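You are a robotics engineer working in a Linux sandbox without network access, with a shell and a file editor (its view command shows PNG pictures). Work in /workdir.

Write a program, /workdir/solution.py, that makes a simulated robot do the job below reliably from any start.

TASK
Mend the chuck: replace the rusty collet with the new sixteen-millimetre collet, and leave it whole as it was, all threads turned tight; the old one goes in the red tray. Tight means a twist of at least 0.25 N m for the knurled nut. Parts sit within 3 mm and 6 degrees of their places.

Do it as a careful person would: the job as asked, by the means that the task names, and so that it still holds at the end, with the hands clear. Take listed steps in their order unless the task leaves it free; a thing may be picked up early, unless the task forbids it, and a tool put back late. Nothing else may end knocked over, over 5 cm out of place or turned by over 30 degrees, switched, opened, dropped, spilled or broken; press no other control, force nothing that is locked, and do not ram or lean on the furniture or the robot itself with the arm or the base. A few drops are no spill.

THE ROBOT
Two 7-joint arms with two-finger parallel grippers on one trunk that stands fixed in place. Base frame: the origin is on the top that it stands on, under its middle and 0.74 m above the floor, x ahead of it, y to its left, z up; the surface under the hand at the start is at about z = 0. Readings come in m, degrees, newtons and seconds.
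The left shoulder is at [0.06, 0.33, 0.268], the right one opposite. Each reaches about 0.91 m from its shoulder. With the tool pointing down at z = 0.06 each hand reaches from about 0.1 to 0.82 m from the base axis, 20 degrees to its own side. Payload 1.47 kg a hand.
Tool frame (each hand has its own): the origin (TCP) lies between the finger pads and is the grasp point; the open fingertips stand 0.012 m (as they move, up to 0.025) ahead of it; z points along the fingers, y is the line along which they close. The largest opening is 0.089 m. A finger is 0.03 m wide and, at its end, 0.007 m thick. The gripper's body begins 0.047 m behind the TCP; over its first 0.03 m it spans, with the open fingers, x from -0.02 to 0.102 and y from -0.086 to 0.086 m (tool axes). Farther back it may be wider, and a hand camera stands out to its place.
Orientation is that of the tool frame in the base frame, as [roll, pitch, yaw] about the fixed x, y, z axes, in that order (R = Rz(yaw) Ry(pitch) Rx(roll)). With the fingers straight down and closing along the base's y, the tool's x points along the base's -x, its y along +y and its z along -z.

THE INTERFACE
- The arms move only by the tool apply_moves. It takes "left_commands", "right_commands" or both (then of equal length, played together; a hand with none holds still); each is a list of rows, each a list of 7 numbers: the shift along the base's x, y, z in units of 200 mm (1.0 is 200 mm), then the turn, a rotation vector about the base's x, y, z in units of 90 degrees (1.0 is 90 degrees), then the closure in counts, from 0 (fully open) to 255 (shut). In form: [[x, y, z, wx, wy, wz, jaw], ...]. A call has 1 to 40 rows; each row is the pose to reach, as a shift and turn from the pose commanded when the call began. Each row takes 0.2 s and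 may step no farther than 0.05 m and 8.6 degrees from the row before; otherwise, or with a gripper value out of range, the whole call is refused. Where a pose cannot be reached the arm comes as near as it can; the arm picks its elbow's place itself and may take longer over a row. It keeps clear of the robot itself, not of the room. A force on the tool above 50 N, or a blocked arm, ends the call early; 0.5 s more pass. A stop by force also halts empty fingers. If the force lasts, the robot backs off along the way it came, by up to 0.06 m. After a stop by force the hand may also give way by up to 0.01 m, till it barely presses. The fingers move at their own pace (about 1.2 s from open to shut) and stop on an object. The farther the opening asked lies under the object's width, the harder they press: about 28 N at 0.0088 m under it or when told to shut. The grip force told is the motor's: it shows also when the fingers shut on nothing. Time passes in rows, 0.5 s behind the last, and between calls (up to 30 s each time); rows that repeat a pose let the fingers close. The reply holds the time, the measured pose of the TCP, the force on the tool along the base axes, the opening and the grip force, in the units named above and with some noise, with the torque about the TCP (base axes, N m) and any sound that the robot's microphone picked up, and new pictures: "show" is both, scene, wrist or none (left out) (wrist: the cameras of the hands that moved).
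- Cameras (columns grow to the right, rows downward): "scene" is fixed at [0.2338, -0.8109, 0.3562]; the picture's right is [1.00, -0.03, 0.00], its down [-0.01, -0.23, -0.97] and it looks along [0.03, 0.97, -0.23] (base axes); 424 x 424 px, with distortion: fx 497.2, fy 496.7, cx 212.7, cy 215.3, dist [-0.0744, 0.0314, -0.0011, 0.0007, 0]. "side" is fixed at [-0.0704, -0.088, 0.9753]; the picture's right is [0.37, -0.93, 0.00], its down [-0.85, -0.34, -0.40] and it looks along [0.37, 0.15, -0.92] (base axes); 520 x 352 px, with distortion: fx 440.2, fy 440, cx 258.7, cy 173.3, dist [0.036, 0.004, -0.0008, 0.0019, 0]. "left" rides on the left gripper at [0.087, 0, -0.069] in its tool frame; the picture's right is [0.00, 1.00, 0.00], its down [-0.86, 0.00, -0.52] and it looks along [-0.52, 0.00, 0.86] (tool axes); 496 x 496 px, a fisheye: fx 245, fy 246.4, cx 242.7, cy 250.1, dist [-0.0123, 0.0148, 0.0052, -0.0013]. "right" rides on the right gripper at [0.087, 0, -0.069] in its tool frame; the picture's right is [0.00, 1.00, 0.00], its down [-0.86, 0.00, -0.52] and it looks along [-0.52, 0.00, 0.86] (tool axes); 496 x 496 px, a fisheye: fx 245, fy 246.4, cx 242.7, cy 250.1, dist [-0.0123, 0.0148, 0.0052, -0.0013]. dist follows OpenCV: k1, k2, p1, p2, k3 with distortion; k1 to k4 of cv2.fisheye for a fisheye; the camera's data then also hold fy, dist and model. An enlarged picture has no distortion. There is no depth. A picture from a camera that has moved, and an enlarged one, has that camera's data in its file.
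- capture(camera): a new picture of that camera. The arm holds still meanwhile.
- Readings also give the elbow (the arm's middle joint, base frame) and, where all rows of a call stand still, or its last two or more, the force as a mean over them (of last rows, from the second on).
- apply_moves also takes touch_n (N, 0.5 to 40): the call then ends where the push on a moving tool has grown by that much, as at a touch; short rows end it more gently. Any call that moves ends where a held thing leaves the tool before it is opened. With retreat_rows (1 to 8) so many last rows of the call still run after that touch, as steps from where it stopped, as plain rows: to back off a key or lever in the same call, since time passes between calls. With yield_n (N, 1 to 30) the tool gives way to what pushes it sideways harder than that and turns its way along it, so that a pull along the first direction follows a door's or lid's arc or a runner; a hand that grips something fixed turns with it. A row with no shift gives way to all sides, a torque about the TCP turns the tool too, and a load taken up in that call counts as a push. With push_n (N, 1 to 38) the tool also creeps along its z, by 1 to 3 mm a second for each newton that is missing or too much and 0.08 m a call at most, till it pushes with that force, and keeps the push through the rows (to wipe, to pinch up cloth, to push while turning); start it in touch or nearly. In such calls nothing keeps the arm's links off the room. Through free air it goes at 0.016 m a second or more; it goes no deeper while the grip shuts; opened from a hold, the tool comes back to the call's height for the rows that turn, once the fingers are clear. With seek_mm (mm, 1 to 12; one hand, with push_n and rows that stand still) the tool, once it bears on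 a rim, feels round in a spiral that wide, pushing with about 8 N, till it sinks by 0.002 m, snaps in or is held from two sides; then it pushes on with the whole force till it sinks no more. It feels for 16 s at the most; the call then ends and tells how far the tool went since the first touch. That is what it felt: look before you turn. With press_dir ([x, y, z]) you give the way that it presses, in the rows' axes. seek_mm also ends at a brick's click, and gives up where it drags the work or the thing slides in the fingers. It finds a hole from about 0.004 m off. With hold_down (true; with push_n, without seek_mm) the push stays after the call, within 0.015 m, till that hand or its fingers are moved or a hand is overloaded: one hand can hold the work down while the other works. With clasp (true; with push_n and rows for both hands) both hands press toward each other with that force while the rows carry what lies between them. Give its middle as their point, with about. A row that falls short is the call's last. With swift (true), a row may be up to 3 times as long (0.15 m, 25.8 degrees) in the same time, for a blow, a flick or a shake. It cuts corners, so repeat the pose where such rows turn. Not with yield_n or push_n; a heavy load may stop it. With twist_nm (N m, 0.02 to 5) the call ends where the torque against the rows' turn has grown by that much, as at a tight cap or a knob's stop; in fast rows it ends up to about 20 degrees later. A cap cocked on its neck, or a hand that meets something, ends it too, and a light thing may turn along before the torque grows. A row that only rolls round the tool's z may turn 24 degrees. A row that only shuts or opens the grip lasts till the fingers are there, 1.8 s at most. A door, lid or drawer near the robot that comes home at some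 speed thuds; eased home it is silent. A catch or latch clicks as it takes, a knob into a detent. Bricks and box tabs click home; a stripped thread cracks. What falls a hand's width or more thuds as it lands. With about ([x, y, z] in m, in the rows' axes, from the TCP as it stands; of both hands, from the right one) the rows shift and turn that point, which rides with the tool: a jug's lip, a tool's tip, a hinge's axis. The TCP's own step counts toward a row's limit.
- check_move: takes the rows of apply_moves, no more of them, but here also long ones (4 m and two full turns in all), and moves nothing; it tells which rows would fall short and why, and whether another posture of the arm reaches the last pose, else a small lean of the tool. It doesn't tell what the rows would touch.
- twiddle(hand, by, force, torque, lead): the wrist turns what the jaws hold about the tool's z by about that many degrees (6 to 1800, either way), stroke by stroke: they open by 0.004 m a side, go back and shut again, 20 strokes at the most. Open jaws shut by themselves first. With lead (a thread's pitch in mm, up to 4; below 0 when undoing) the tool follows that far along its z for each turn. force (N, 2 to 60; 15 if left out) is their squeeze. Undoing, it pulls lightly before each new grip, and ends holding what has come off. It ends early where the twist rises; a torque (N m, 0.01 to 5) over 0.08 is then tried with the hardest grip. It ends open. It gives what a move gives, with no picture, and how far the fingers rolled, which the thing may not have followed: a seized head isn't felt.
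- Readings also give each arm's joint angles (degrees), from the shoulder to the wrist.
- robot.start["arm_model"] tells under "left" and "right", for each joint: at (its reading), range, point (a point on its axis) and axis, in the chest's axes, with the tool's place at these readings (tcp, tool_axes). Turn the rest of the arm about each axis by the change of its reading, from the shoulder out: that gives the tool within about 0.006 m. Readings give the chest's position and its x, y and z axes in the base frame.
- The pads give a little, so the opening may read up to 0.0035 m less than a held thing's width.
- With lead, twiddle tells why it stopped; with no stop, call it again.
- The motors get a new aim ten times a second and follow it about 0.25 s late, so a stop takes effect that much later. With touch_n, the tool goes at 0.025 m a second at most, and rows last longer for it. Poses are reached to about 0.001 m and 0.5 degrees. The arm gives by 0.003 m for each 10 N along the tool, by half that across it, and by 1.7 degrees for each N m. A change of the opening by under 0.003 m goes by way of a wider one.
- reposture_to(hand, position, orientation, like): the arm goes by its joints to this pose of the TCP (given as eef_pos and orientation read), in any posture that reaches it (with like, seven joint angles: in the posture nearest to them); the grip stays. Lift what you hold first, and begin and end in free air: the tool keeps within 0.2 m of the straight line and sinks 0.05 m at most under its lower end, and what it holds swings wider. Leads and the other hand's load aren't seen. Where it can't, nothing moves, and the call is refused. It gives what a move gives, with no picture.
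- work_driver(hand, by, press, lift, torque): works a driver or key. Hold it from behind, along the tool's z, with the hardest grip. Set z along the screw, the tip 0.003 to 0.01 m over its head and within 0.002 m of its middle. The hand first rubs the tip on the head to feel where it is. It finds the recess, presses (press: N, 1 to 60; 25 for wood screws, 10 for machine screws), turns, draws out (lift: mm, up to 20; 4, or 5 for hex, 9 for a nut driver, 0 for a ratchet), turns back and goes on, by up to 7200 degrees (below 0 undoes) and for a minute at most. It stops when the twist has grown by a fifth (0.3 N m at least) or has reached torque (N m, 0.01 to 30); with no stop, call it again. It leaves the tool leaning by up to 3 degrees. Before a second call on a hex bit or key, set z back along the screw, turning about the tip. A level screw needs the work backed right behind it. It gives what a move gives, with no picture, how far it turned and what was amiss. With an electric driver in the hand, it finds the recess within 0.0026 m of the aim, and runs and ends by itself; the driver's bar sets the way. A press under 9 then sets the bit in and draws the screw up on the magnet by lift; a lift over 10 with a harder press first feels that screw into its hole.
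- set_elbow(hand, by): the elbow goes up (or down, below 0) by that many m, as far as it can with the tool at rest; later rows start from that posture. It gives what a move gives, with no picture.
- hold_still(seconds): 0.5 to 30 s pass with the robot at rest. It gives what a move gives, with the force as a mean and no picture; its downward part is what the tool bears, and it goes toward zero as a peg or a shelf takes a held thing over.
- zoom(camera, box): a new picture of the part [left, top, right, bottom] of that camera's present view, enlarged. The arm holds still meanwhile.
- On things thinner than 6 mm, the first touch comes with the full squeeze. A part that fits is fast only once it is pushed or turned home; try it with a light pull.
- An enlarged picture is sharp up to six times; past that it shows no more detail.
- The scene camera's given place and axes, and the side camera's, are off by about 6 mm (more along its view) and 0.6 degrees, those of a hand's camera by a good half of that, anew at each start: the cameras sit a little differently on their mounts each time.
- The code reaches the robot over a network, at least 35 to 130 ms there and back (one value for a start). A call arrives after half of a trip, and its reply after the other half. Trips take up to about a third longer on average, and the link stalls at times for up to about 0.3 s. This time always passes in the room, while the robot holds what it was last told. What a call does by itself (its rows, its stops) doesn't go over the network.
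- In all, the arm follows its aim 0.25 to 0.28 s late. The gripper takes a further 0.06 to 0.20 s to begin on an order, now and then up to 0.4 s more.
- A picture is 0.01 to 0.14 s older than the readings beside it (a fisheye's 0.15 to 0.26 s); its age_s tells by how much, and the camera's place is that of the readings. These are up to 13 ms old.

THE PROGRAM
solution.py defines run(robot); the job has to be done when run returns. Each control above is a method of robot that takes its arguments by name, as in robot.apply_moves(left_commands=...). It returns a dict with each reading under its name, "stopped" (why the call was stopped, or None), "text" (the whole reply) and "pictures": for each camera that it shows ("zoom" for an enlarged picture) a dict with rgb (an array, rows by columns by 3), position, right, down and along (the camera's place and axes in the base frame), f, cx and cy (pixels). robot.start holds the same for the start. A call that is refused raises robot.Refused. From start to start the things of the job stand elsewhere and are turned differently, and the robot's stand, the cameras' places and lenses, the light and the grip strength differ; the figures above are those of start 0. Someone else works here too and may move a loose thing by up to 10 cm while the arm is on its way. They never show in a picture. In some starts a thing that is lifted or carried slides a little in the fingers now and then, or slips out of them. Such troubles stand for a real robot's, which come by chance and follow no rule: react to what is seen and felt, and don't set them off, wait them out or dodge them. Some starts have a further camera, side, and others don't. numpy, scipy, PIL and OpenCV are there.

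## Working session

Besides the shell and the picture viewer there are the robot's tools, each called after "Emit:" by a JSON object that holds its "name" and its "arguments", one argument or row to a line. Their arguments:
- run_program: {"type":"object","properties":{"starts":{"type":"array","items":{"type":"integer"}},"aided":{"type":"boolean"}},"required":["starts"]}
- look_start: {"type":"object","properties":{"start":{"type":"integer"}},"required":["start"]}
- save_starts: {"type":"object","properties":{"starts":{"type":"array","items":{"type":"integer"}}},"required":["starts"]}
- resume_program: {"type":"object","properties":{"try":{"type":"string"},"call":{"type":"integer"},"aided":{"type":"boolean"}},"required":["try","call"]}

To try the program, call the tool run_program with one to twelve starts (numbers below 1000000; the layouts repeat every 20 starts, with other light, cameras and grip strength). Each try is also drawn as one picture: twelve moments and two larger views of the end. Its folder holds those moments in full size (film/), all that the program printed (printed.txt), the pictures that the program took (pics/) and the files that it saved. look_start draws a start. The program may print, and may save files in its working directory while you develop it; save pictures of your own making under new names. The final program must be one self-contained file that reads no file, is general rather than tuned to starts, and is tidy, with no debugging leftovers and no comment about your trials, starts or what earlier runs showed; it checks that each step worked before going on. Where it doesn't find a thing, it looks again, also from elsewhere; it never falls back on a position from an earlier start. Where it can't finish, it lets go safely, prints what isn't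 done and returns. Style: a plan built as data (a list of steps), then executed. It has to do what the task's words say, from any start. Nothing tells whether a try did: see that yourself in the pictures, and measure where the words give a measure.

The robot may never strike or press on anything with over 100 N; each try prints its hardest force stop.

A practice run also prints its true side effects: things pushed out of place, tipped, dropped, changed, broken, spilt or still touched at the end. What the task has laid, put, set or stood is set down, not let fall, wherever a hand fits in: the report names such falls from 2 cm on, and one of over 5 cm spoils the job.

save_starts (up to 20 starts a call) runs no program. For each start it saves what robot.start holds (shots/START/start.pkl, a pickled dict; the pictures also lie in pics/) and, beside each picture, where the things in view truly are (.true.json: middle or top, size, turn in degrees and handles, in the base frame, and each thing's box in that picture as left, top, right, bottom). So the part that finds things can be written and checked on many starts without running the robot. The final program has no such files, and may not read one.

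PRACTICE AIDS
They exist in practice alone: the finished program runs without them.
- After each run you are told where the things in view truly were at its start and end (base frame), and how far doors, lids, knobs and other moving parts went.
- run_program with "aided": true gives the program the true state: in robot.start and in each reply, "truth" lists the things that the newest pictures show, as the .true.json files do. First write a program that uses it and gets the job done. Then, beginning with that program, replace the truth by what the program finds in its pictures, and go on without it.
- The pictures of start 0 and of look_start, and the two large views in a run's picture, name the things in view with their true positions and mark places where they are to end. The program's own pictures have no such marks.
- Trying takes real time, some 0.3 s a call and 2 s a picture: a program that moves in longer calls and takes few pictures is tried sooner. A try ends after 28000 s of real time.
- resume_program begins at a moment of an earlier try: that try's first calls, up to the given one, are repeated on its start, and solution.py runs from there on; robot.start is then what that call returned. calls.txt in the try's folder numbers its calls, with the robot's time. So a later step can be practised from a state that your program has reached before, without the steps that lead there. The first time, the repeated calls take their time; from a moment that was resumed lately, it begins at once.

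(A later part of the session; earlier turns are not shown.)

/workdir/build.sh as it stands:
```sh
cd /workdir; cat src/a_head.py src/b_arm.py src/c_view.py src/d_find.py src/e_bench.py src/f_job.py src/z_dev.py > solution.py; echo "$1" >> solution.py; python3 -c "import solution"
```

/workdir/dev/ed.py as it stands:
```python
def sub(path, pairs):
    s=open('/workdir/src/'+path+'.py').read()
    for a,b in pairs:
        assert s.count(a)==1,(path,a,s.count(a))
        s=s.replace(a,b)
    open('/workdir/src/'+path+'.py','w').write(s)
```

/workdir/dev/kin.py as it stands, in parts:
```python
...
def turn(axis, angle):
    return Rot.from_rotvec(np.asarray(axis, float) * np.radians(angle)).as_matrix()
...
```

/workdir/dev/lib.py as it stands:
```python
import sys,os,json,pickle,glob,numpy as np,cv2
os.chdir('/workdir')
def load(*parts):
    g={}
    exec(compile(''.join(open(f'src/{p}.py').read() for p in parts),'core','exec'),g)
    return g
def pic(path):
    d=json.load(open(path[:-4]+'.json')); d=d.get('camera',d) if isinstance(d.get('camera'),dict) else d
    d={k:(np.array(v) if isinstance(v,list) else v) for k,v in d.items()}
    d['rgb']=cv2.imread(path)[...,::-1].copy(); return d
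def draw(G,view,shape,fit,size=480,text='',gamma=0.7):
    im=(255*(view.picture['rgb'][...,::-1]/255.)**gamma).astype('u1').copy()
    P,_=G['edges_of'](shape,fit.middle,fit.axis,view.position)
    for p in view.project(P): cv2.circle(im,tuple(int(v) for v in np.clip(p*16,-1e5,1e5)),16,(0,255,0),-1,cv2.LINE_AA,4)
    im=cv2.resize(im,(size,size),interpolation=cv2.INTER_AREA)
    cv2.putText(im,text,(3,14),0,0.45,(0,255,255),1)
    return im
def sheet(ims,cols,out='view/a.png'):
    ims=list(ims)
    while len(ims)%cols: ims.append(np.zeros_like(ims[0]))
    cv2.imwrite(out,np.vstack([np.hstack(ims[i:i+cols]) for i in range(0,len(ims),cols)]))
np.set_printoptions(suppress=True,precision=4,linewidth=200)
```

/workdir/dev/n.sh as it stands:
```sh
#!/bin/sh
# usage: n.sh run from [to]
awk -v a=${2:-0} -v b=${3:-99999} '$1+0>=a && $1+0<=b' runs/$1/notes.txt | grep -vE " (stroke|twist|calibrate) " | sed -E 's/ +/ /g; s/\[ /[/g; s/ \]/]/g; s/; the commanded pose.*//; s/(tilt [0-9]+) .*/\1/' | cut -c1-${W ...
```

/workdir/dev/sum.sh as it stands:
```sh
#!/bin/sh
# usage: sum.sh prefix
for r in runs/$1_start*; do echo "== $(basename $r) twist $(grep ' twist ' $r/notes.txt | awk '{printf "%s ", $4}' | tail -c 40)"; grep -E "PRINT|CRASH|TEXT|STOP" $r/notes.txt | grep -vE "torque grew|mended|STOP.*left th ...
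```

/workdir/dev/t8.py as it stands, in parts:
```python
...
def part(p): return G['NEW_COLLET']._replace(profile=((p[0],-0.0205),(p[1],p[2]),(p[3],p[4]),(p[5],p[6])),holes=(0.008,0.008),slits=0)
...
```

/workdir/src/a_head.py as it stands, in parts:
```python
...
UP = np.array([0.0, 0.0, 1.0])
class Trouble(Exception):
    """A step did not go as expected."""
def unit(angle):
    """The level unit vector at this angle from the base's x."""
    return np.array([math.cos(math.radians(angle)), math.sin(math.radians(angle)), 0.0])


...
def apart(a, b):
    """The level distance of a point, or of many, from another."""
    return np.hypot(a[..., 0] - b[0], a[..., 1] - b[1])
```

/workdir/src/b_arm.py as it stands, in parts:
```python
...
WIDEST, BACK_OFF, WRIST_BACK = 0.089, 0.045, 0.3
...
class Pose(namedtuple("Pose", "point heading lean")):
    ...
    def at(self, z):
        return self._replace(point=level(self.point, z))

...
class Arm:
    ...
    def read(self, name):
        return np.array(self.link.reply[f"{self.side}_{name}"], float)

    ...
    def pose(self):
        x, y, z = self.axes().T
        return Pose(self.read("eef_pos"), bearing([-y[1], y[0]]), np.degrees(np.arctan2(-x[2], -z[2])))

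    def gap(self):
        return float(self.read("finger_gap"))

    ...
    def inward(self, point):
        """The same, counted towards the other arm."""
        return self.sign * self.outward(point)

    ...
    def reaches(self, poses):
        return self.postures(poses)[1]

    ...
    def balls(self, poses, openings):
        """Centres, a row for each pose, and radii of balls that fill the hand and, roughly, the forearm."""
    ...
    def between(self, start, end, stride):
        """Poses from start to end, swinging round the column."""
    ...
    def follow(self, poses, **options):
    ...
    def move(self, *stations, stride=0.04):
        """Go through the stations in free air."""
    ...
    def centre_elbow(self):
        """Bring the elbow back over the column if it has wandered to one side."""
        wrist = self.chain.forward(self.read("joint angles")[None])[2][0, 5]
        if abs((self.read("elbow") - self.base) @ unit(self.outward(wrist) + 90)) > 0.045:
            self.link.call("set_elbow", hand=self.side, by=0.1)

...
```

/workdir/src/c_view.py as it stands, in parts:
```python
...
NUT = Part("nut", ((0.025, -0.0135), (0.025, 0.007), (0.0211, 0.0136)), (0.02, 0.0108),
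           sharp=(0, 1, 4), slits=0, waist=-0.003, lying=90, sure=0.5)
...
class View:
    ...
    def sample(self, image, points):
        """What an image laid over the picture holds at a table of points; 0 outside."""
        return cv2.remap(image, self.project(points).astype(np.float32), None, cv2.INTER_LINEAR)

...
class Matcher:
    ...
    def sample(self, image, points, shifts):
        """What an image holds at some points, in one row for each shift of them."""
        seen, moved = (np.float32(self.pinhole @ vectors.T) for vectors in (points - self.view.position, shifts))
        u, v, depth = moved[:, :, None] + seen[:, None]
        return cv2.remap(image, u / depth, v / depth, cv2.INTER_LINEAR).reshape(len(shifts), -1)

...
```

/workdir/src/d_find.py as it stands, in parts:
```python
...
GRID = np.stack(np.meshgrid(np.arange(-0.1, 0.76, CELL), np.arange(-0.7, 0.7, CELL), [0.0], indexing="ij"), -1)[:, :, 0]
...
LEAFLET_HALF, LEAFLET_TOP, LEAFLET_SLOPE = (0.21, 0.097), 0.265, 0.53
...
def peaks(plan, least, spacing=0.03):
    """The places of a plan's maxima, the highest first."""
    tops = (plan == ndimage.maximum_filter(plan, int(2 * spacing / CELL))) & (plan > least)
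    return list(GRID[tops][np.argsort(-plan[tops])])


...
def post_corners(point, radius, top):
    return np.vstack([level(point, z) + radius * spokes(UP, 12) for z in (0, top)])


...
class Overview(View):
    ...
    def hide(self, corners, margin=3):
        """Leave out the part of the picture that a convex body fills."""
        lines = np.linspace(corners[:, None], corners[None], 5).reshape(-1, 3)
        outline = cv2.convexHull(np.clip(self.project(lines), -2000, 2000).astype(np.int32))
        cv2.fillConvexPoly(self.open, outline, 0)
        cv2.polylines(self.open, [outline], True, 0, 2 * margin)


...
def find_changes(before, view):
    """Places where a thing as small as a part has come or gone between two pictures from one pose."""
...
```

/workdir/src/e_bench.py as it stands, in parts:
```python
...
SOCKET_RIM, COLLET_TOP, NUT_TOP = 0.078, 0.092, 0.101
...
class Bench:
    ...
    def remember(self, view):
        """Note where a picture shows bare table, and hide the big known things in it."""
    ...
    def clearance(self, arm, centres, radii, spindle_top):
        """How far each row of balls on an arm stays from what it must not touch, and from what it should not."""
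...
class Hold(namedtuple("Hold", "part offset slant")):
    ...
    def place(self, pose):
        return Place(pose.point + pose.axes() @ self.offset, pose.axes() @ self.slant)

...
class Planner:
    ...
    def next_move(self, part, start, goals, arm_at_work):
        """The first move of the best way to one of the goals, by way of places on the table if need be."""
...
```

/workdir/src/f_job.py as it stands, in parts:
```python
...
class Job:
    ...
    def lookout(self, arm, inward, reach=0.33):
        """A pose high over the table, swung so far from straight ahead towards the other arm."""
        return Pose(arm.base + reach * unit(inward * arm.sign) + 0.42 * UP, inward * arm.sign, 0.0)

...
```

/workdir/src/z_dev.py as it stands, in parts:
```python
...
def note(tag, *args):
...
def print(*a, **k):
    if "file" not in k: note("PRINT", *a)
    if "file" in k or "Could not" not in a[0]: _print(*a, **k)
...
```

View /workdir/runs/038_start0/film.png

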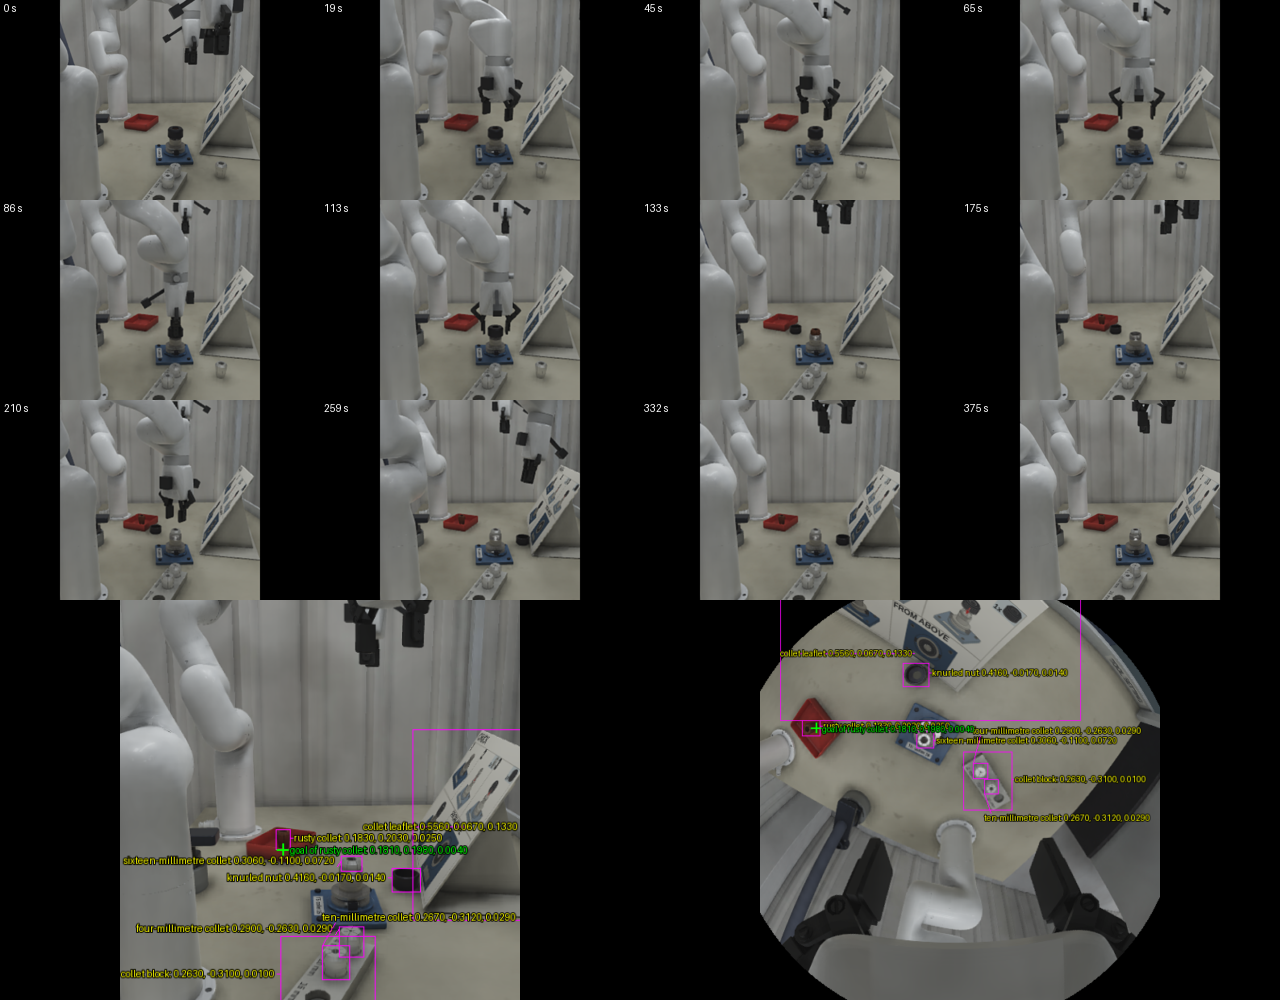

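```bash
cd /workdir; sh dev/n.sh 038_start2 228 272 | grep -E "move|lower|in hand"; awk '$1>236 && $1<273' runs/038_start2/joints.txt; echo; sh dev/n.sh 038_start16 195 222 | grep -E "move|lower|in hand|TEXT"; awk '$1>200 && $1<222' runs/038_start16/joints.txt; echo;  sh dev/n.sh 038_start0 120 256 | grep -E "move|lower|in hand|TEXT|INJ"
```

```text
236.9 r move right [0.3869 -0.247 0.0315] h-68 l21 [0.3056 -0.1097 0.0715] ax [0. 0. 1.] s 1.00 True
264.4 r in hand new collet [0.305 -0.1111 0.1086] ax [-0. -0.01 1.] s 1.17 err [0. -1.1 -2.4] tilt 2
269.8 r lower [-0.0001 -0.0001 -0.] -62.1003 [-0.2 -0.7 -1.1]
236.9 r apply [ 0.348 -0.163  0.422] [-180.    0.   30.] [ 21 -25   6 109   3  96  -3] [-0.01 -0.35  0.55]
245.6 r apply [ 0.389 -0.259  0.076] [180.  21. -68.] [  2  -3   1 149  28  46  49] [ 0.09 -0.33  0.56]
248.5 r apply [ 0.386 -0.255  0.076] [-180.   21.  -68.] [  2  -4   1 150  29  45  48] [ 0.09 -0.33  0.56]
251.5 r apply [ 0.382 -0.246  0.031] [-180.   21.  -68.] [  4   4   2 151  35  37  44] [ 0.13 -0.32  0.56]
252.4 r apply [ 0.383 -0.248  0.031] [-180.   21.  -68.] [  3   4   2 151  35  37  43] [ 0.13 -0.33  0.56]
253.4 r apply [ 0.382 -0.247  0.032] [-180.   21.  -68.] [  3   4   2 151  35  37  44] [ 0.13 -0.32  0.56]
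254.8 r apply [ 0.383 -0.247  0.032] [-180.   21.  -68.] [  3   4   2 151  35  37  44] [ 0.13 -0.32  0.56]
256.2 r apply [ 0.382 -0.247  0.044] [-180.   21.  -68.] [  3   1   2 151  33  39  46] [ 0.12 -0.33  0.56]
257.3 r apply [ 0.382 -0.247  0.072] [-180.   21.  -68.] [  3  -4   2 151  30  44  49] [ 0.09 -0.33  0.56]
262.3 r apply [ 0.331 -0.15   0.136] [180. -42.  48.] [ 41 -30 -41 181 -57 -13  10] [-0.   -0.43  0.54]
264.4 r apply [ 0.304 -0.124  0.142] [180. -63.  87.] [ 112  -35 -126  155 -118  -38   17] [ 0.17 -0.49  0.49]
266.1 r apply [ 0.305 -0.123  0.145] [180. -62.  87.] [ 112  -33 -125  155 -118  -39   18] [ 0.17 -0.49  0.49]
268.1 r apply [ 0.305 -0.122  0.118] [180. -62.  87.] [ 114  -41 -130  154 -119  -33   13] [ 0.19 -0.51  0.47]
269.8 r apply [ 0.304 -0.122  0.106] [180. -62.  87.] [ 115  -44 -132  154 -120  -31   11] [ 0.19 -0.52  0.45]
271.0 r apply [ 0.304 -0.122  0.106] [180. -62.  87.] [ 115  -44 -132  154 -120  -31   11] [ 0.19 -0.52  0.45]
272.4 r apply [ 0.303 -0.145  0.145] [-180.  -62.   86.] [ 111  -32 -128  154 -122  -42   20] [ 0.16 -0.49  0.5 ]

214.8 l TEXT ['left hand out of reach, approached as far as the arm can: row 13 (row 13: joint 2, 4 at its end (1 is at the shoulder); short by 0.008 
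214.8 l PRINT Could not put the rusty collet in the red tray: apply_moves was refused: row 1 steps farther than a row can; nothing moved.
200.4 l apply [0.248 0.175 0.073] [-180.  -21.   79.] [ -7 -34  65 162  19  50 115] [-0.08  0.26  0.52]
203.1 l apply [0.245 0.172 0.075] [180. -21.  79.] [ -6 -34  65 162  20  51 115] [-0.09  0.27  0.52]
206.1 l apply [0.246 0.18  0.031] [-180.  -21.   79.] [-17 -26  78 164  17  39 120] [-0.04  0.25  0.54]
207.3 l apply [0.246 0.18  0.031] [-180.  -21.   79.] [-18 -26  78 164  17  39 120] [-0.04  0.25  0.54]
208.7 l apply [0.247 0.18  0.042] [180. -21.  79.] [-13 -28  73 164  18  42 118] [-0.05  0.25  0.53]
209.9 l apply [0.246 0.18  0.07 ] [-180.  -21.   79.] [ -6 -34  65 163  19  50 115] [-0.08  0.27  0.52]
211.5 l set_e [0.246 0.181 0.071] [-180.  -21.   79.] [ 22 -20  32 164  -8  48 135] [-0.    0.32  0.56]
214.8 l apply [0.271 0.252 0.117] [180. -21.   7.] [  87 -116  -60  181  -83  115   86] [0.09 0.61 0.17]
216.3 l apply [0.271 0.252 0.129] [180. -21.   7.] [  86 -108  -54  180  -77  108   86] [0.08 0.62 0.2 ]
219.4 l apply [0.272 0.252 0.156] [-180.  -21.    7.] [  86 -101  -44  176  -66  102   85] [0.08 0.63 0.25]
220.7 l set_e [0.272 0.252 0.156] [-180.  -21.    7.] [ 62 -83 -32 179 -52  77  72] [-0.05  0.6   0.34]

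126.2 r TEXT ['heard: thud']
139.0 r move right [0.3065 -0.1082 0.1053] h42 l7 [0.1831 0.2025 0.0245] ax [0. 0. 1.] s 1.00 True
161.5 r in hand rusty collet [0.1828 0.2014 0.064] ax [0. -0. 1.] s 1.19 err [0.8 0.4 1.] tilt 1
167.4 r lower [0.0006 0.0014 0.0008] 6.7 [-0.8 -0.2 1.1]
182.1 r move right [0.4199 -0.2438 0.0527] h13 l0 [0.3051 -0.1095 0.0715] ax [0. 0. 1.] s 1.00 True
202.1 r in hand new collet [0.3031 -0.1079 0.1133] ax [0. 0. 1.] s 1.18 err [0.1 0.1 0.3] tilt 0
207.3 r lower [0.0004 -0.0005 -0.] -0.1 [-0.5 -0.7 0.3]
217.4 l move right [0.2532 0.0905 0.0273] h127 l-56 [0.42 -0.32 0.025] ax [0.71 0.71 0.] s 1.00 False
254.7 r TEXT ['heard: thud']
```

```bash
cd /workdir; grep -nE " (277\.0|280\.1|282\.5|318\.5)" runs/038_start2/calls.txt | cut -c1-120 | head; head -3 runs/038_start2/calls.txt | cut -c1-200; ls dev; cat dev/ed.py; sed -n 1,60p dev/mc.py
```

```text
150:150 277.0 s apply_moves
152:152 280.1 s set_elbow
153:153 282.5 s apply_moves
176:176 318.5 s apply_moves
177:177 318.5 s capture
1 1.3 s apply_moves
2 2.3 s apply_moves
3 5.8 s reposture_to
base.py
e1.py
ed.py
exp_head.py
grid.py
kin.py
leaf.py
lib.py
mc.py
mont.py
n.sh
plate.py
show.py
stats.py
sum.sh
t1.py
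t10.py
t11.py
t12.py
t13.py
t14.py
t15.py
t16.py
t2.py
t3.py
t4.py
t40.py
t5.py
t6.py
t7.py
t8.py
t9.py
def sub(path, pairs):
    s=open('/workdir/src/'+path+'.py').read()
    for a,b in pairs:
        assert s.count(a)==1,(path,a,s.count(a))
        s=s.replace(a,b)
    open('/workdir/src/'+path+'.py','w').write(s)
import sys,time; sys.path.insert(0,'/workdir/dev')
from lib import *
G=load('a_head','b_arm','c_view','d_find','e_bench')
globals().update({k:v for k,v in G.items() if not k.startswith('__')})
class R: pass
def world(s):
    st=pickle.load(open(f'shots/{s}/start.pkl','rb')); T={}
    for f in glob.glob(f'shots/{s}/pics/*.true.json'):
        for t in json.load(open(f))['things']: T[t['name']]=t
    r=R(); r.start=st; link=Link(r); arms=Arm(link,'right'),Arm(link,'left'); b=Bench(arms)
    b.chuck=level(T['knurled nut']['centre'])
    b.tray=Placed(level(T['red tray']['top']),T['red tray']['yaw'])
    b.leaflet=Placed(level(T['collet leaflet']['centre']),T['collet leaflet']['yaw'])
    b.taken[:]=0.5
    b.taken[(GRID[...,0]>0.0)&(GRID[...,0]<0.6)&(np.abs(GRID[...,1])<0.5)]=0
    d=(GRID-b.leaflet.point); b.taken[(np.abs(d@unit(b.leaflet.yaw))<0.26)&(d@unit(b.leaflet.yaw+90)>-0.105)]=0.5
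    for a in arms: b.taken[cells_near(a.base,0.08)]=0.5
    b.taken[cells_near(np.zeros(3),0.06)]=0.5
    b.taken[cells_near(b.chuck,0.085)]=1; b.taken[beside_box(GRID,b.tray,TRAY_HALF)<0.008]=1
    c=T.get('four-millimetre collet')
    if c: b.taken[beside_box(GRID,Placed(level(c['centre'])+0.054*unit(c['yaw']),c['yaw']),(0.09,0.032))<0]=1
    return arms,b,T
if __name__=='__main__':
  rng=np.random.default_rng(int(sys.argv[1])); N=int(sys.argv[2]); part={'c':NEW_COLLET,'n':NUT}[sys.argv[3]]
  for s in map(int,sys.argv[4:] or range(20)):
    try: arms,b,T=world(s)
    except KeyError as e: print(s,'missing',e); continue
    P=Planner(b); b.mind_clutter(b.chuck)
    if part.slits:
        nut=P.stances(arms[0],NUT,P.spare_places(NUT,[UP],4,0.05))[0].place.middle; b.taken[cells_near(nut,0.032)]=1
    base=b.taken.copy(); out=[]; t0=time.time()
    for k in range(N):
        b.taken=base.copy(); b.mind_clutter(b.chuck)
        while True:
            p=b.chuck+rng.uniform(0.09,0.28)*unit(rng.uniform(0,360))
            if p[0]>0.08 and read_plan(b.bare,p[None])[0]>0.02: break
        ax=tilted(part.lying,rng.uniform(0,360)) if rng.random()<(0.85 if part.slits else 0.3) else -UP
        place=resting(part,p,ax); goal=Place(level(b.chuck,COLLET_HOME if part.slits else NUT_LOOSE)); arm=arms[0]; seq=''
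        first=place
        for n in range(7):
            b.taken=base.copy(); b.taken[cells_near(place.middle,0.03)]=1; b.mind_clutter(place.middle)
            try: m=P.next_move(part,place,[goal],arm)
            except Trouble as e: seq+=f'!{str(e)[:14]}@{np.round(place.middle[:2],2)}{bearing(place.axis):.0f}/{place.axis[2]:.0f}'; break
            arm=m.arm; place=m.goal; seq+='G' if place is goal else 'u' if place.axis[2]>0.9 else 'i' if place.axis[2]<-0.9 else 'l'
            if place is goal: break
        out.append(seq)
    print(s,f'{time.time()-t0:.0f}s',*out,flush=True)
```

```bash
cd /workdir; cat > solution.py <<'E'
import numpy as np
def run(robot):
    r=robot.start
    print(np.round(r["right_joint angles"]), r["right_eef_pos"])
    try:
        r=robot.reposture_to(hand="right",position=[0.348,-0.163,0.42],orientation=[180,0,30],like=[30,-25,0,109,0,96,0])
        print(r["stopped"], r["time"], np.round(r["right_joint angles"]), r["right_eef_pos"], r["text"][:200])
    except robot.Refused as e: print("refused",e)
E
```

```text
(no output)
```

Emit:
{"name": "resume_program", "arguments": {
  "try": "038_start2",
  "call": 153,
  "aided": true
}}

```text
start 2: the program ran to its end; ended at 291 s after 1 calls; force stops 0; side effects: ch rusty was dropped, not set down; picture: runs/039_start2/film.png
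truly, at the start (base frame, m): sixteen-millimetre collet middle [0.372, -0.211, 0.021], turned -146.0 degrees; knurled nut middle [0.305, -0.11, 0.083], turned -90.0 degrees; rusty collet middle [0.305, -0.11, 0.072], turned -90.0 degrees; red tray top [0.305, 0.181, 0.004], turned -105.0 degrees; scrap tray middle [0.305, 0.181, 0.016], turned -105.0 degrees; four-millimetre collet middle [0.271, -0.266, 0.029], turned -103.0 degrees; collet leaflet middle [0.604, -0.133, 0.133], turned -104.0 degrees; ten-millimetre collet middle [0.258, -0.319, 0.029], turned -86.0 degrees; collet block middle [0.255, -0.318, 0.01], turned -103.0 degrees
truly, at the end (base frame, m): sixteen-millimetre collet middle [0.378, -0.197, 0.015], turned -129.0 degrees; knurled nut middle [0.2, 0.02, 0.014], turned 73.0 degrees; rusty collet middle [0.304, 0.025, 0.015], turned 62.0 degrees; red tray top [0.31, 0.205, 0.004], turned -103.0 degrees; four-millimetre collet middle [0.271, -0.266, 0.029], turned -103.0 degrees; scrap tray middle [0.31, 0.205, 0.016], turned -103.0 degrees; collet leaflet middle [0.604, -0.133, 0.133], turned -104.0 degrees; ten-millimetre collet middle [0.258, -0.319, 0.029], turned -86.0 degrees; collet block middle [0.255, -0.318, 0.01], turned -103.0 degrees
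[  96.   11.  -79.   83. -170.  -95.  169.] [0.3452, -0.1654, 0.4122]
None 291.1 [ 29. -25.   1. 109.   0.  96.  -0.] [0.3481, -0.1629, 0.4202] time: 291.1
left_eef_pos: [0.3765, 0.2455, 0.4125]
left_orientation: [179.8, -0.1, -15.0]
left_ft_force: [-0.1, -0.4, 0.1]
left_moment: [0.01, 0.01, -0.01]
left_finger_gap: 0.0887
left_gripper_force:
```

```bash
cd /workdir; python3 - <<'E'
import sys; sys.path.insert(0,'dev')
from ed import sub
sub('b_arm',[
('''    def play(self, rows, **options):''','''    def through(self, stations, stride):
        return [pose for start, end in zip(stations, stations[1:]) for pose in self.between(start, end, stride)]

    def play(self, rows, **options):'''),
('''        starts = (self.pose(),) + stations
        stopped = self.follow([pose for a, b in zip(starts, stations) for pose in self.between(a, b, stride)])
''','''        stopped = self.follow(self.through((self.pose(), *stations), stride))
'''),
('''    def reposture(self, pose):''','''    def is_tangled(self):
        """Whether the wrist has flipped over, where it has little room to turn."""
        return abs(self.read("joint angles")[4]) > 115

    def rise(self):
        """Go straight up to over everything on the table."""
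        rise = ABOVE_ALL - self.read("eef_pos")[2]
        if rise > 0:
            self.play([(z * UP, np.zeros(3)) for z in np.linspace(0, rise, int(rise / 0.04) + 2)[1:]])

    def reposture(self, pose):'''),
('''WIDEST, BACK_OFF, WRIST_BACK = 0.089, 0.045, 0.3''','''WIDEST, BACK_OFF, WRIST_BACK, ABOVE_ALL = 0.089, 0.045, 0.3, 0.38'''),
])
sub('d_find',[
('''def leaflet_corners(leaflet):
    depths = ((-LEAFLET_HALF[1], 0), (LEAFLET_HALF[1], 0), (LEAFLET_SLOPE * LEAFLET_TOP - LEAFLET_HALF[1], LEAFLET_TOP))
    return np.array([leaflet.point + side * LEAFLET_HALF[0] * unit(leaflet.yaw) + depth * unit(leaflet.yaw + 90) + z * UP
                     for side in (-1, 1) for depth, z in depths])
''','''def leaflet_corners(leaflet, foot=0.0):
    """The corners of the easel from this height up."""
    half_width, half_depth = LEAFLET_HALF
    section = [(half_depth, foot)] + [(LEAFLET_SLOPE * z - half_depth, z) for z in (foot, LEAFLET_TOP)]
    return np.array([leaflet.point + along * unit(leaflet.yaw) + depth * unit(leaflet.yaw + 90) + z * UP
                     for along in (-half_width, half_width) for depth, z in section])
'''),
('''0.03, 0.1)
    return peaks(''','''0.03, 0.1)
    changed *= view.sample(view.open, GRID + 0.015 * UP)
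    return peaks('''),
])
sub('f_job',[
('''    def travel(self, goal, arm=None):
        """Go to a pose over the table by the lowest way that is clear."""
        arm = arm or self.arm
        arm.centre_elbow()
        start, hold = arm.pose(), self.hold if arm is self.arm else None
        spindle_top = NUT_TOP if not hold else COLLET_TOP if hold.part is NUT else SOCKET_RIM
        if not hold:
            arm.opening = WIDEST
        for height in (0.0, 0.115, 0.15, 0.18, 0.22, 0.28, 0.35)[int(apart(start.point, goal.point) > 0.04):]:
            stations = start.at(max(start.point[2], height)), goal.at(max(goal.point[2], height))
            way = arm.between(*stations, 0.02)
            centres, radii = arm.balls(way, hold.gap() if hold else WIDEST)
            if hold:
                centres, radii = np.hstack([centres, [[hold.place(pose).middle] for pose in way]]), np.r_[radii, 0.022]
            if np.min(self.bench.clearance(arm, centres, radii, spindle_top)) > 0.003:
                break
        arm.move(*stations, goal, stride=0.025 if hold else 0.04)
''','''    def faults(self, arm, hold, stations):
        """How much room a way through some stations lacks, and how many poses on it strain the arm."""
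        way = arm.through(stations, 0.02)
        centres, radii = arm.balls(way, hold.gap() if hold else WIDEST)
        if hold:
            centres, radii = np.hstack([centres, [[hold.place(pose).middle] for pose in way]]), np.r_[radii, 0.022]
        spindle_top = NUT_TOP if not hold else COLLET_TOP if hold.part is NUT else SOCKET_RIM
        room = np.min(self.bench.clearance(arm, centres, radii, spindle_top))
        return max(0.003 - room, 0), np.count_nonzero(~arm.reaches(way))

    def travel(self, goal, arm=None):
        """Go to a pose over the table by the lowest way that is clear and easy for the arm."""
        arm = arm or self.arm
        hold = self.hold if arm is self.arm else None
        if not hold:
            if arm.is_tangled():
                arm.rise()
                arm.reposture(self.lookout(arm, arm.inward(arm.pose().point)))
            arm.opening = WIDEST
        arm.centre_elbow()
        start, ways = arm.pose(), []
        if apart(start.point, goal.point) < 0.04:
            ways.append((start, goal))
        for height in TRAVEL_HEIGHTS:
            first, last = (pose.at(max(pose.point[2], height)) for pose in (start, goal))
            ways += [(first, last), (first, first._replace(lean=0), last._replace(lean=0), last)]
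        stations = min(ways, key=lambda stations: self.faults(arm, hold, stations))
        note("way", ways.index(stations) if False else [i for i, w in enumerate(ways) if w is stations][0] - len(ways) % 2, self.faults(arm, hold, stations))
        arm.move(*stations, goal, stride=0.025 if hold else 0.04)
'''),
('''LOOKOUTS = (''','''TRAVEL_HEIGHTS = (0.115, 0.15, 0.18, 0.22, 0.28, 0.35)
LOOKOUTS = ('''),
('''            rise = 0.38 - arm.read("eef_pos")[2]
            if rise > 0:
                arm.play([(z * UP, np.zeros(3)) for z in np.linspace(0, rise, int(rise / 0.04) + 2)[1:]])
''','''            arm.rise()
'''),
('''        bench.remember(view)
        view.hide(post_corners(bench.chuck, 0.03, NUT_TOP))
''','''        if bench.leaflet:
            view.hide(leaflet_corners(bench.leaflet, 0.05))      # a part may lie against its foot
        changes = find_changes(first, view)[:6] if np.linalg.norm(first.position - view.position) < 0.03 else []
        bench.remember(view)
        view.hide(post_corners(bench.chuck, 0.03, NUT_TOP))
'''),
('''        changes = find_changes(first, view)[:6] if np.linalg.norm(first.position - view.position) < 0.03 else []
        note("points"''','''        note("points"'''),
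('''apart(fit.middle, point) < 0.015 for point in self.misled''','''apart(fit.middle, point) < 0.03 for point in self.misled'''),
('''            _, arm, grip, goal = self.planner.next_move(part, place, goals(), self.arm)
''','''            move = self.planner.next_move(part, place, goals(), self.arm)
            if not move:
                self.misled[part].append(place.middle)
                raise Trouble(f"no hand gets at the {part.name}")
            _, arm, grip, goal = move
'''),
])
sub('e_bench',[
('''        if not moves:
            raise Trouble(f"no hand gets at the {part.name}")
        return min(moves, key=lambda move: move.cost - 0.008 * (move.arm is arm_at_work))''',
'''        return min(moves, key=lambda move: move.cost - 0.008 * (move.arm is arm_at_work), default=None)'''),
('''"""The first move of the best way to one of the goals, by way of places on the table if need be."""''','''"""The first move of the best way to one of the goals, by places on the table if need be; else None."""'''),
])
E
sed -i 's/            try: m=P.next_move(part,place,\[goal\],arm)/            try:\n                m=P.next_move(part,place,[goal],arm)\n                if not m: raise Trouble("no hand gets at")/' dev/mc.py
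sh build.sh "PATIENCE=900; INJECT=0.5; SEED=7; LIMIT=1"
```

```text
(no output)
```

Emit:
{"name": "run_program", "arguments": {
  "starts": [0,2,4,5,6,7,8,9],
  "aided": true
}}

```text
start 0: the program ran to its end; ended at 477 s after 258 calls; force stops 0; side effects: none; picture: runs/040_start0/film.png
truly, at the start (base frame, m): sixteen-millimetre collet middle [0.418, -0.244, 0.021], turned -34.0 degrees; knurled nut middle [0.305, -0.11, 0.083], turned -90.0 degrees; rusty collet middle [0.305, -0.11, 0.072], turned -90.0 degrees; red tray top [0.184, 0.197, 0.004], turned -114.0 degrees; collet leaflet middle [0.536, 0.068, 0.133], turned -106.0 degrees; four-millimetre collet middle [0.29, -0.263, 0.029], turned -115.0 degrees; ten-millimetre collet middle [0.267, -0.312, 0.029], turned -98.0 degrees; collet block middle [0.263, -0.31, 0.01], turned -115.0 degrees; scrap tray middle [0.184, 0.197, 0.016], turned -114.0 degrees
truly, at the end (base frame, m): sixteen-millimetre collet middle [0.305, -0.11, 0.072], turned -109.0 degrees; knurled nut middle [0.305, -0.11, 0.082], turned 24.0 degrees; rusty collet middle [0.186, 0.202, 0.025], turned -146.0 degrees; red tray top [0.184, 0.197, 0.004], turned -114.0 degrees; collet leaflet middle [0.533, 0.093, 0.133], turned -108.0 degrees; four-millimetre collet middle [0.29, -0.263, 0.029], turned -115.0 degrees; ten-millimetre collet middle [0.267, -0.312, 0.029], turned -98.0 degrees; collet block middle [0.263, -0.31, 0.01], turned -115.0 degrees
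The chuck is mended.

start 2: the program ran to its end; ended at 520 s after 278 calls; force stops 0; side effects: none; picture: runs/040_start2/film.png
truly, at the start (base frame, m): sixteen-millimetre collet middle [0.372, -0.211, 0.021], turned -146.0 degrees; knurled nut middle [0.305, -0.11, 0.083], turned -90.0 degrees; rusty collet middle [0.305, -0.11, 0.072], turned -90.0 degrees; red tray top [0.305, 0.181, 0.004], turned -105.0 degrees; scrap tray middle [0.305, 0.181, 0.016], turned -105.0 degrees; four-millimetre collet middle [0.271, -0.266, 0.029], turned -103.0 degrees; collet leaflet middle [0.604, -0.133, 0.133], turned -104.0 degrees; ten-millimetre collet middle [0.258, -0.319, 0.029], turned -86.0 degrees; collet block middle [0.255, -0.318, 0.01], turned -103.0 degrees
truly, at the end (base frame, m): sixteen-millimetre collet middle [0.304, -0.11, 0.072], turned -33.0 degrees; knurled nut middle [0.305, -0.11, 0.082], turned -69.0 degrees; rusty collet middle [0.301, 0.198, 0.019], turned -35.0 degrees; red tray top [0.307, 0.2, 0.004], turned -98.0 degrees; four-millimetre collet middle [0.271, -0.266, 0.029], turned -103.0 degrees; collet leaflet middle [0.604, -0.133, 0.133], turned -104.0 degrees; ten-millimetre collet middle [0.258, -0.319, 0.029], turned -86.0 degrees; scrap tray middle [0.307, 0.2, 0.016], turned -98.0 degrees; collet block middle [0.255, -0.318, 0.01], turned -103.0 degrees
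The chuck is mended.

start 4: the program ran to its end; ended at 958 s after 599 calls; force stops 0; side effects: none; picture: runs/040_start4/film.png
truly, at the start (base frame, m): sixteen-millimetre collet middle [0.197, -0.4, 0.021], turned 55.0 degrees; knurled nut middle [0.305, -0.11, 0.083], turned -90.0 degrees; rusty collet middle [0.305, -0.11, 0.072], turned -90.0 degrees; red tray top [0.198, 0.15, 0.004], turned -104.0 degrees; collet leaflet middle [0.566, -0.047, 0.133], turned -91.0 degrees; four-millimetre collet middle [0.417, -0.218, 0.029], turned -90.0 degrees; ten-millimetre collet middle [0.417, -0.272, 0.029], turned -73.0 degrees; scrap tray middle [0.198, 0.15, 0.016], turned -104.0 degrees; collet block middle [0.413, -0.272, 0.01], turned -90.0 degrees
truly, at the end (base frame, m): sixteen-millimetre collet middle [0.443, -0.37, 0.021], turned 134.0 degrees; knurled nut middle [0.346, -0.05, 0.023], turned 95.0 degrees; rusty collet middle [0.191, 0.133, 0.019], turned -122.0 degrees; red tray top [0.198, 0.15, 0.004], turned -104.0 degrees; ten-millimetre collet middle [0.417, -0.272, 0.029], turned -73.0 degrees; collet block middle [0.413, -0.272, 0.01], turned -90.0 degrees; four-millimetre collet middle [0.417, -0.218, 0.029], turned -90.0 degrees; collet leaflet middle [0.566, -0.047, 0.133], turned -91.0 degrees
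Not done: seat the new collet in the chuck; put the nut on its thread; turn the nut tight; take the hands clear.

start 5: the program ran to its end; ended at 417 s after 225 calls; force stops 0; side effects: none; picture: runs/040_start5/film.png
truly, at the start (base frame, m): sixteen-millimetre collet middle [0.372, -0.219, 0.021], turned -20.0 degrees; knurled nut middle [0.305, -0.11, 0.083], turned -90.0 degrees; rusty collet middle [0.305, -0.11, 0.072], turned -90.0 degrees; red tray top [0.324, 0.296, 0.004], turned -84.0 degrees; ten-millimetre collet middle [0.197, -0.257, 0.029], turned -63.0 degrees; four-millimetre collet middle [0.188, -0.204, 0.029], turned -80.0 degrees; collet leaflet middle [0.596, -0.022, 0.133], turned -84.0 degrees; scrap tray middle [0.324, 0.296, 0.016], turned -84.0 degrees; collet block middle [0.193, -0.258, 0.01], turned -80.0 degrees
truly, at the end (base frame, m): sixteen-millimetre collet middle [0.305, -0.11, 0.072], turned -59.0 degrees; knurled nut middle [0.305, -0.11, 0.082], turned -77.0 degrees; rusty collet middle [0.323, 0.286, 0.025], turned -39.0 degrees; red tray top [0.324, 0.296, 0.004], turned -84.0 degrees; scrap tray middle [0.324, 0.296, 0.016], turned -84.0 degrees; ten-millimetre collet middle [0.197, -0.257, 0.029], turned -63.0 degrees; four-millimetre collet middle [0.188, -0.204, 0.029], turned -80.0 degrees; collet leaflet middle [0.596, -0.022, 0.133], turned -84.0 degrees; collet block middle [0.193, -0.258, 0.01], turned -80.0 degrees
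The chuck is mended.

start 6: the program ran to its end; ended at 359 s after 192 calls; force stops 0; side effects: none; picture: runs/040_start6/film.png
truly, at the start (base frame, m): sixteen-millimetre collet middle [0.161, -0.137, 0.021], turned -47.0 degrees; knurled nut middle [0.305, -0.11, 0.083], turned -90.0 degrees; rusty collet middle [0.305, -0.11, 0.072], turned -90.0 degrees; red tray top [0.199, 0.216, 0.004], turned -64.0 degrees; collet leaflet middle [0.534, 0.082, 0.133], turned -75.0 degrees; four-millimetre collet middle [0.366, -0.27, 0.029], turned -60.0 degrees; ten-millimetre collet middle [0.393, -0.317, 0.029], turned -43.0 degrees; collet block middle [0.389, -0.319, 0.01], turned -60.0 degrees; scrap tray middle [0.199, 0.216, 0.016], turned -64.0 degrees
truly, at the end (base frame, m): sixteen-millimetre collet middle [0.305, -0.11, 0.072], turned -67.0 degrees; knurled nut middle [0.305, -0.11, 0.082], turned 22.0 degrees; rusty collet middle [0.193, 0.22, 0.025], turned -146.0 degrees; red tray top [0.199, 0.216, 0.004], turned -64.0 degrees; four-millimetre collet middle [0.366, -0.27, 0.029], turned -60.0 degrees; ten-millimetre collet middle [0.393, -0.317, 0.029], turned -43.0 degrees; collet leaflet middle [0.534, 0.082, 0.133], turned -75.0 degrees; collet block middle [0.389, -0.319, 0.01], turned -60.0 degrees
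The chuck is mended.

start 7: the program ran to its end; ended at 416 s after 220 calls; force stops 0; side effects: none; picture: runs/040_start7/film.png
truly, at the start (base frame, m): sixteen-millimetre collet middle [0.26, -0.06, 0.021], turned 82.0 degrees; knurled nut middle [0.255, -0.16, 0.083], turned -90.0 degrees; rusty collet middle [0.255, -0.16, 0.072], turned -90.0 degrees; red tray top [0.222, 0.242, 0.004], turned -54.0 degrees; collet leaflet middle [0.518, -0.013, 0.133], turned -95.0 degrees; ten-millimetre collet middle [0.282, -0.352, 0.029], turned -86.0 degrees; four-millimetre collet middle [0.294, -0.299, 0.029], turned -103.0 degrees; collet block middle [0.278, -0.351, 0.01], turned -103.0 degrees
truly, at the end (base frame, m): sixteen-millimetre collet middle [0.255, -0.161, 0.072], turned -30.0 degrees; knurled nut middle [0.255, -0.16, 0.082], turned 38.0 degrees; rusty collet middle [0.221, 0.248, 0.025], turned -136.0 degrees; red tray top [0.222, 0.242, 0.004], turned -54.0 degrees; four-millimetre collet middle [0.294, -0.299, 0.029], turned -103.0 degrees; collet leaflet middle [0.518, -0.013, 0.133], turned -95.0 degrees; ten-millimetre collet middle [0.282, -0.352, 0.029], turned -86.0 degrees; collet block middle [0.278, -0.351, 0.01], turned -103.0 degrees; scrap tray middle [0.222, 0.242, 0.016], turned -54.0 degrees
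The chuck is mended.

start 8: the program ran to its end; ended at 410 s after 213 calls; force stops 0; side effects: none; picture: runs/040_start8/film.png
truly, at the start (base frame, m): sixteen-millimetre collet middle [0.05, -0.209, 0.021], turned 44.0 degrees; knurled nut middle [0.209, 0.06, 0.083], turned -135.0 degrees; rusty collet middle [0.209, 0.06, 0.072], turned -135.0 degrees; red tray top [0.378, 0.389, 0.004], turned -130.0 degrees; collet leaflet middle [0.522, 0.037, 0.133], turned -125.0 degrees; scrap tray middle [0.378, 0.389, 0.016], turned -130.0 degrees; four-millimetre collet middle [0.192, -0.065, 0.029], turned -110.0 degrees
truly, at the end (base frame, m): sixteen-millimetre collet middle [0.208, 0.06, 0.072], turned 34.0 degrees; knurled nut middle [0.209, 0.06, 0.082], turned -97.0 degrees; rusty collet middle [0.365, 0.341, 0.025], turned -80.0 degrees; red tray top [0.378, 0.389, 0.004], turned -130.0 degrees; collet leaflet middle [0.522, 0.037, 0.133], turned -125.0 degrees; four-millimetre collet middle [0.192, -0.065, 0.029], turned -110.0 degrees
The chuck is mended.

start 9: the program ran to its end; ended at 412 s after 221 calls; force stops 0; side effects: none; picture: runs/040_start9/film.png
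truly, at the start (base frame, m): sixteen-millimetre collet middle [0.242, -0.295, 0.021], turned -84.0 degrees; knurled nut middle [0.255, -0.01, 0.083], turned -90.0 degrees; rusty collet middle [0.255, -0.01, 0.072], turned -90.0 degrees; red tray top [0.356, 0.336, 0.004], turned -58.0 degrees; four-millimetre collet middle [0.371, -0.139, 0.029], turned -116.0 degrees; ten-millimetre collet middle [0.347, -0.187, 0.029], turned -99.0 degrees; collet leaflet middle [0.555, -0.034, 0.133], turned -85.0 degrees; collet block middle [0.344, -0.186, 0.01], turned -116.0 degrees; scrap tray middle [0.356, 0.336, 0.016], turned -58.0 degrees
truly, at the end (base frame, m): sixteen-millimetre collet middle [0.256, -0.01, 0.072], turned -37.0 degrees; knurled nut middle [0.255, -0.01, 0.082], turned 33.0 degrees; rusty collet middle [0.356, 0.339, 0.025], turned 141.0 degrees; red tray top [0.358, 0.337, 0.004], turned -59.0 degrees; ten-millimetre collet middle [0.347, -0.187, 0.029], turned -99.0 degrees; four-millimetre collet middle [0.371, -0.139, 0.029], turned -116.0 degrees; collet block middle [0.344, -0.186, 0.01], turned -116.0 degrees; collet leaflet middle [0.555, -0.034, 0.133], turned -85.0 degrees
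The chuck is mended.
```

```bash
cd /workdir; sh dev/sum.sh 040; cat runs/040_start*/notes.txt | grep " way " | awk '{print $4, $5=="(0,"?"clear":"blocked", $6=="0)"?"":"strain"}' | sort | uniq -c
```

```text
== 040_start0 twist 0.28 0.26 0.4 0.54 0.63 
162.8 r put the rusty collet in the red tray: the held thing left the tool
230.1 r seat the new collet in the chuck: the right arm was stopped: the held thing left the tool.
290.8 r seat the new collet in the chuck: the held thing left the tool
314.5 r seat the new collet in the chuck: the held thing left the tool
== 040_start2 twist 0.25 0.31 0.43 0.47 0.59 
163.8 r put the rusty collet in the red tray: the right arm was stopped: the held thing left the tool.
236.5 r seat the new collet in the chuck: the right arm was stopped: the held thing left the tool.
301.3 r put the nut on its thread: the nut is no longer where it was.
334.4 r put the nut on its thread: the right arm was stopped: the held thing left the tool.
== 040_start4 twist 
141.0 r unscrew the nut and set it aside: the right arm was stopped: the held thing left the tool.
184.7 r put the rusty collet in the red tray: the right arm was stopped: the held thing left the tool.
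265.2 r seat the new collet in the chuck: the held thing left the tool
346.7 l seat the new collet in the chuck: the left arm was stopped: the held thing left the tool.
427.0 l seat the new collet in the chuck: the new collet is nowhere to be seen.
531.1 l seat the new collet in the chuck: the new collet is no longer where it was.
646.7 r seat the new collet in the chuck: the held thing left the tool
676.8 r seat the new collet in the chuck: the fingers met something on the way in.
706.6 r seat the new collet in the chuck: the fingers met something on the way in.
734.8 r seat the new collet in the chuck: the new collet is no longer where it was.
789.9 r seat the new collet in the chuck: the fingers met something on the way in.
842.0 r seat the new collet in the chuck: the fingers met something on the way in.
895.3 r seat the new collet in the chuck: the fingers met something on the way in.
955.0 r seat the new collet in the chuck: the fingers met something on the way in.
957.5 r Not done: seat the new collet in the chuck; put the nut on its thread; turn the nut tight; take the hands clear.
== 040_start5 twist 0.11 0.25 0.36 0.28 0.08 0.14 0.37 0.49 
213.3 r seat the new collet in the chuck: the right arm was stopped: the held thing left the tool.
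289.4 r put the nut on its thread: the right arm was stopped: the held thing left the tool.
== 040_start6 twist 0.24 0.32 0.44 0.49 0.56 
230.6 r put the nut on its thread: the nut is no longer where it was.
== 040_start7 twist 0.3 0.33 0.4 0.34 
223.6 l seat the new collet in the chuck: the left arm was stopped: the held thing left the tool.
== 040_start8 twist 0.31 0.38 0.24 0.17 0.09 0.05 0.41 0.47 
131.6 r unscrew the nut and set it aside: the right arm was stopped: the held thing left the tool.
183.1 l put the rusty collet in the red tray: the left arm was stopped: the held thing left the tool.
== 040_start9 twist 0.27 0.19 0.31 0.5 0.56 0.76 
162.7 l put the rusty collet in the red tray: the left arm was stopped: the held thing left the tool.
274.9 r put the nut on its thread: the right arm was stopped: the held thing left the tool.
     99 -1 clear strain
    290 0 clear strain
      8 1 clear strain
      3 2 clear strain
      1 3 clear strain
      1 4 clear strain
      2 6 clear strain
      6 Could blocked strain
```

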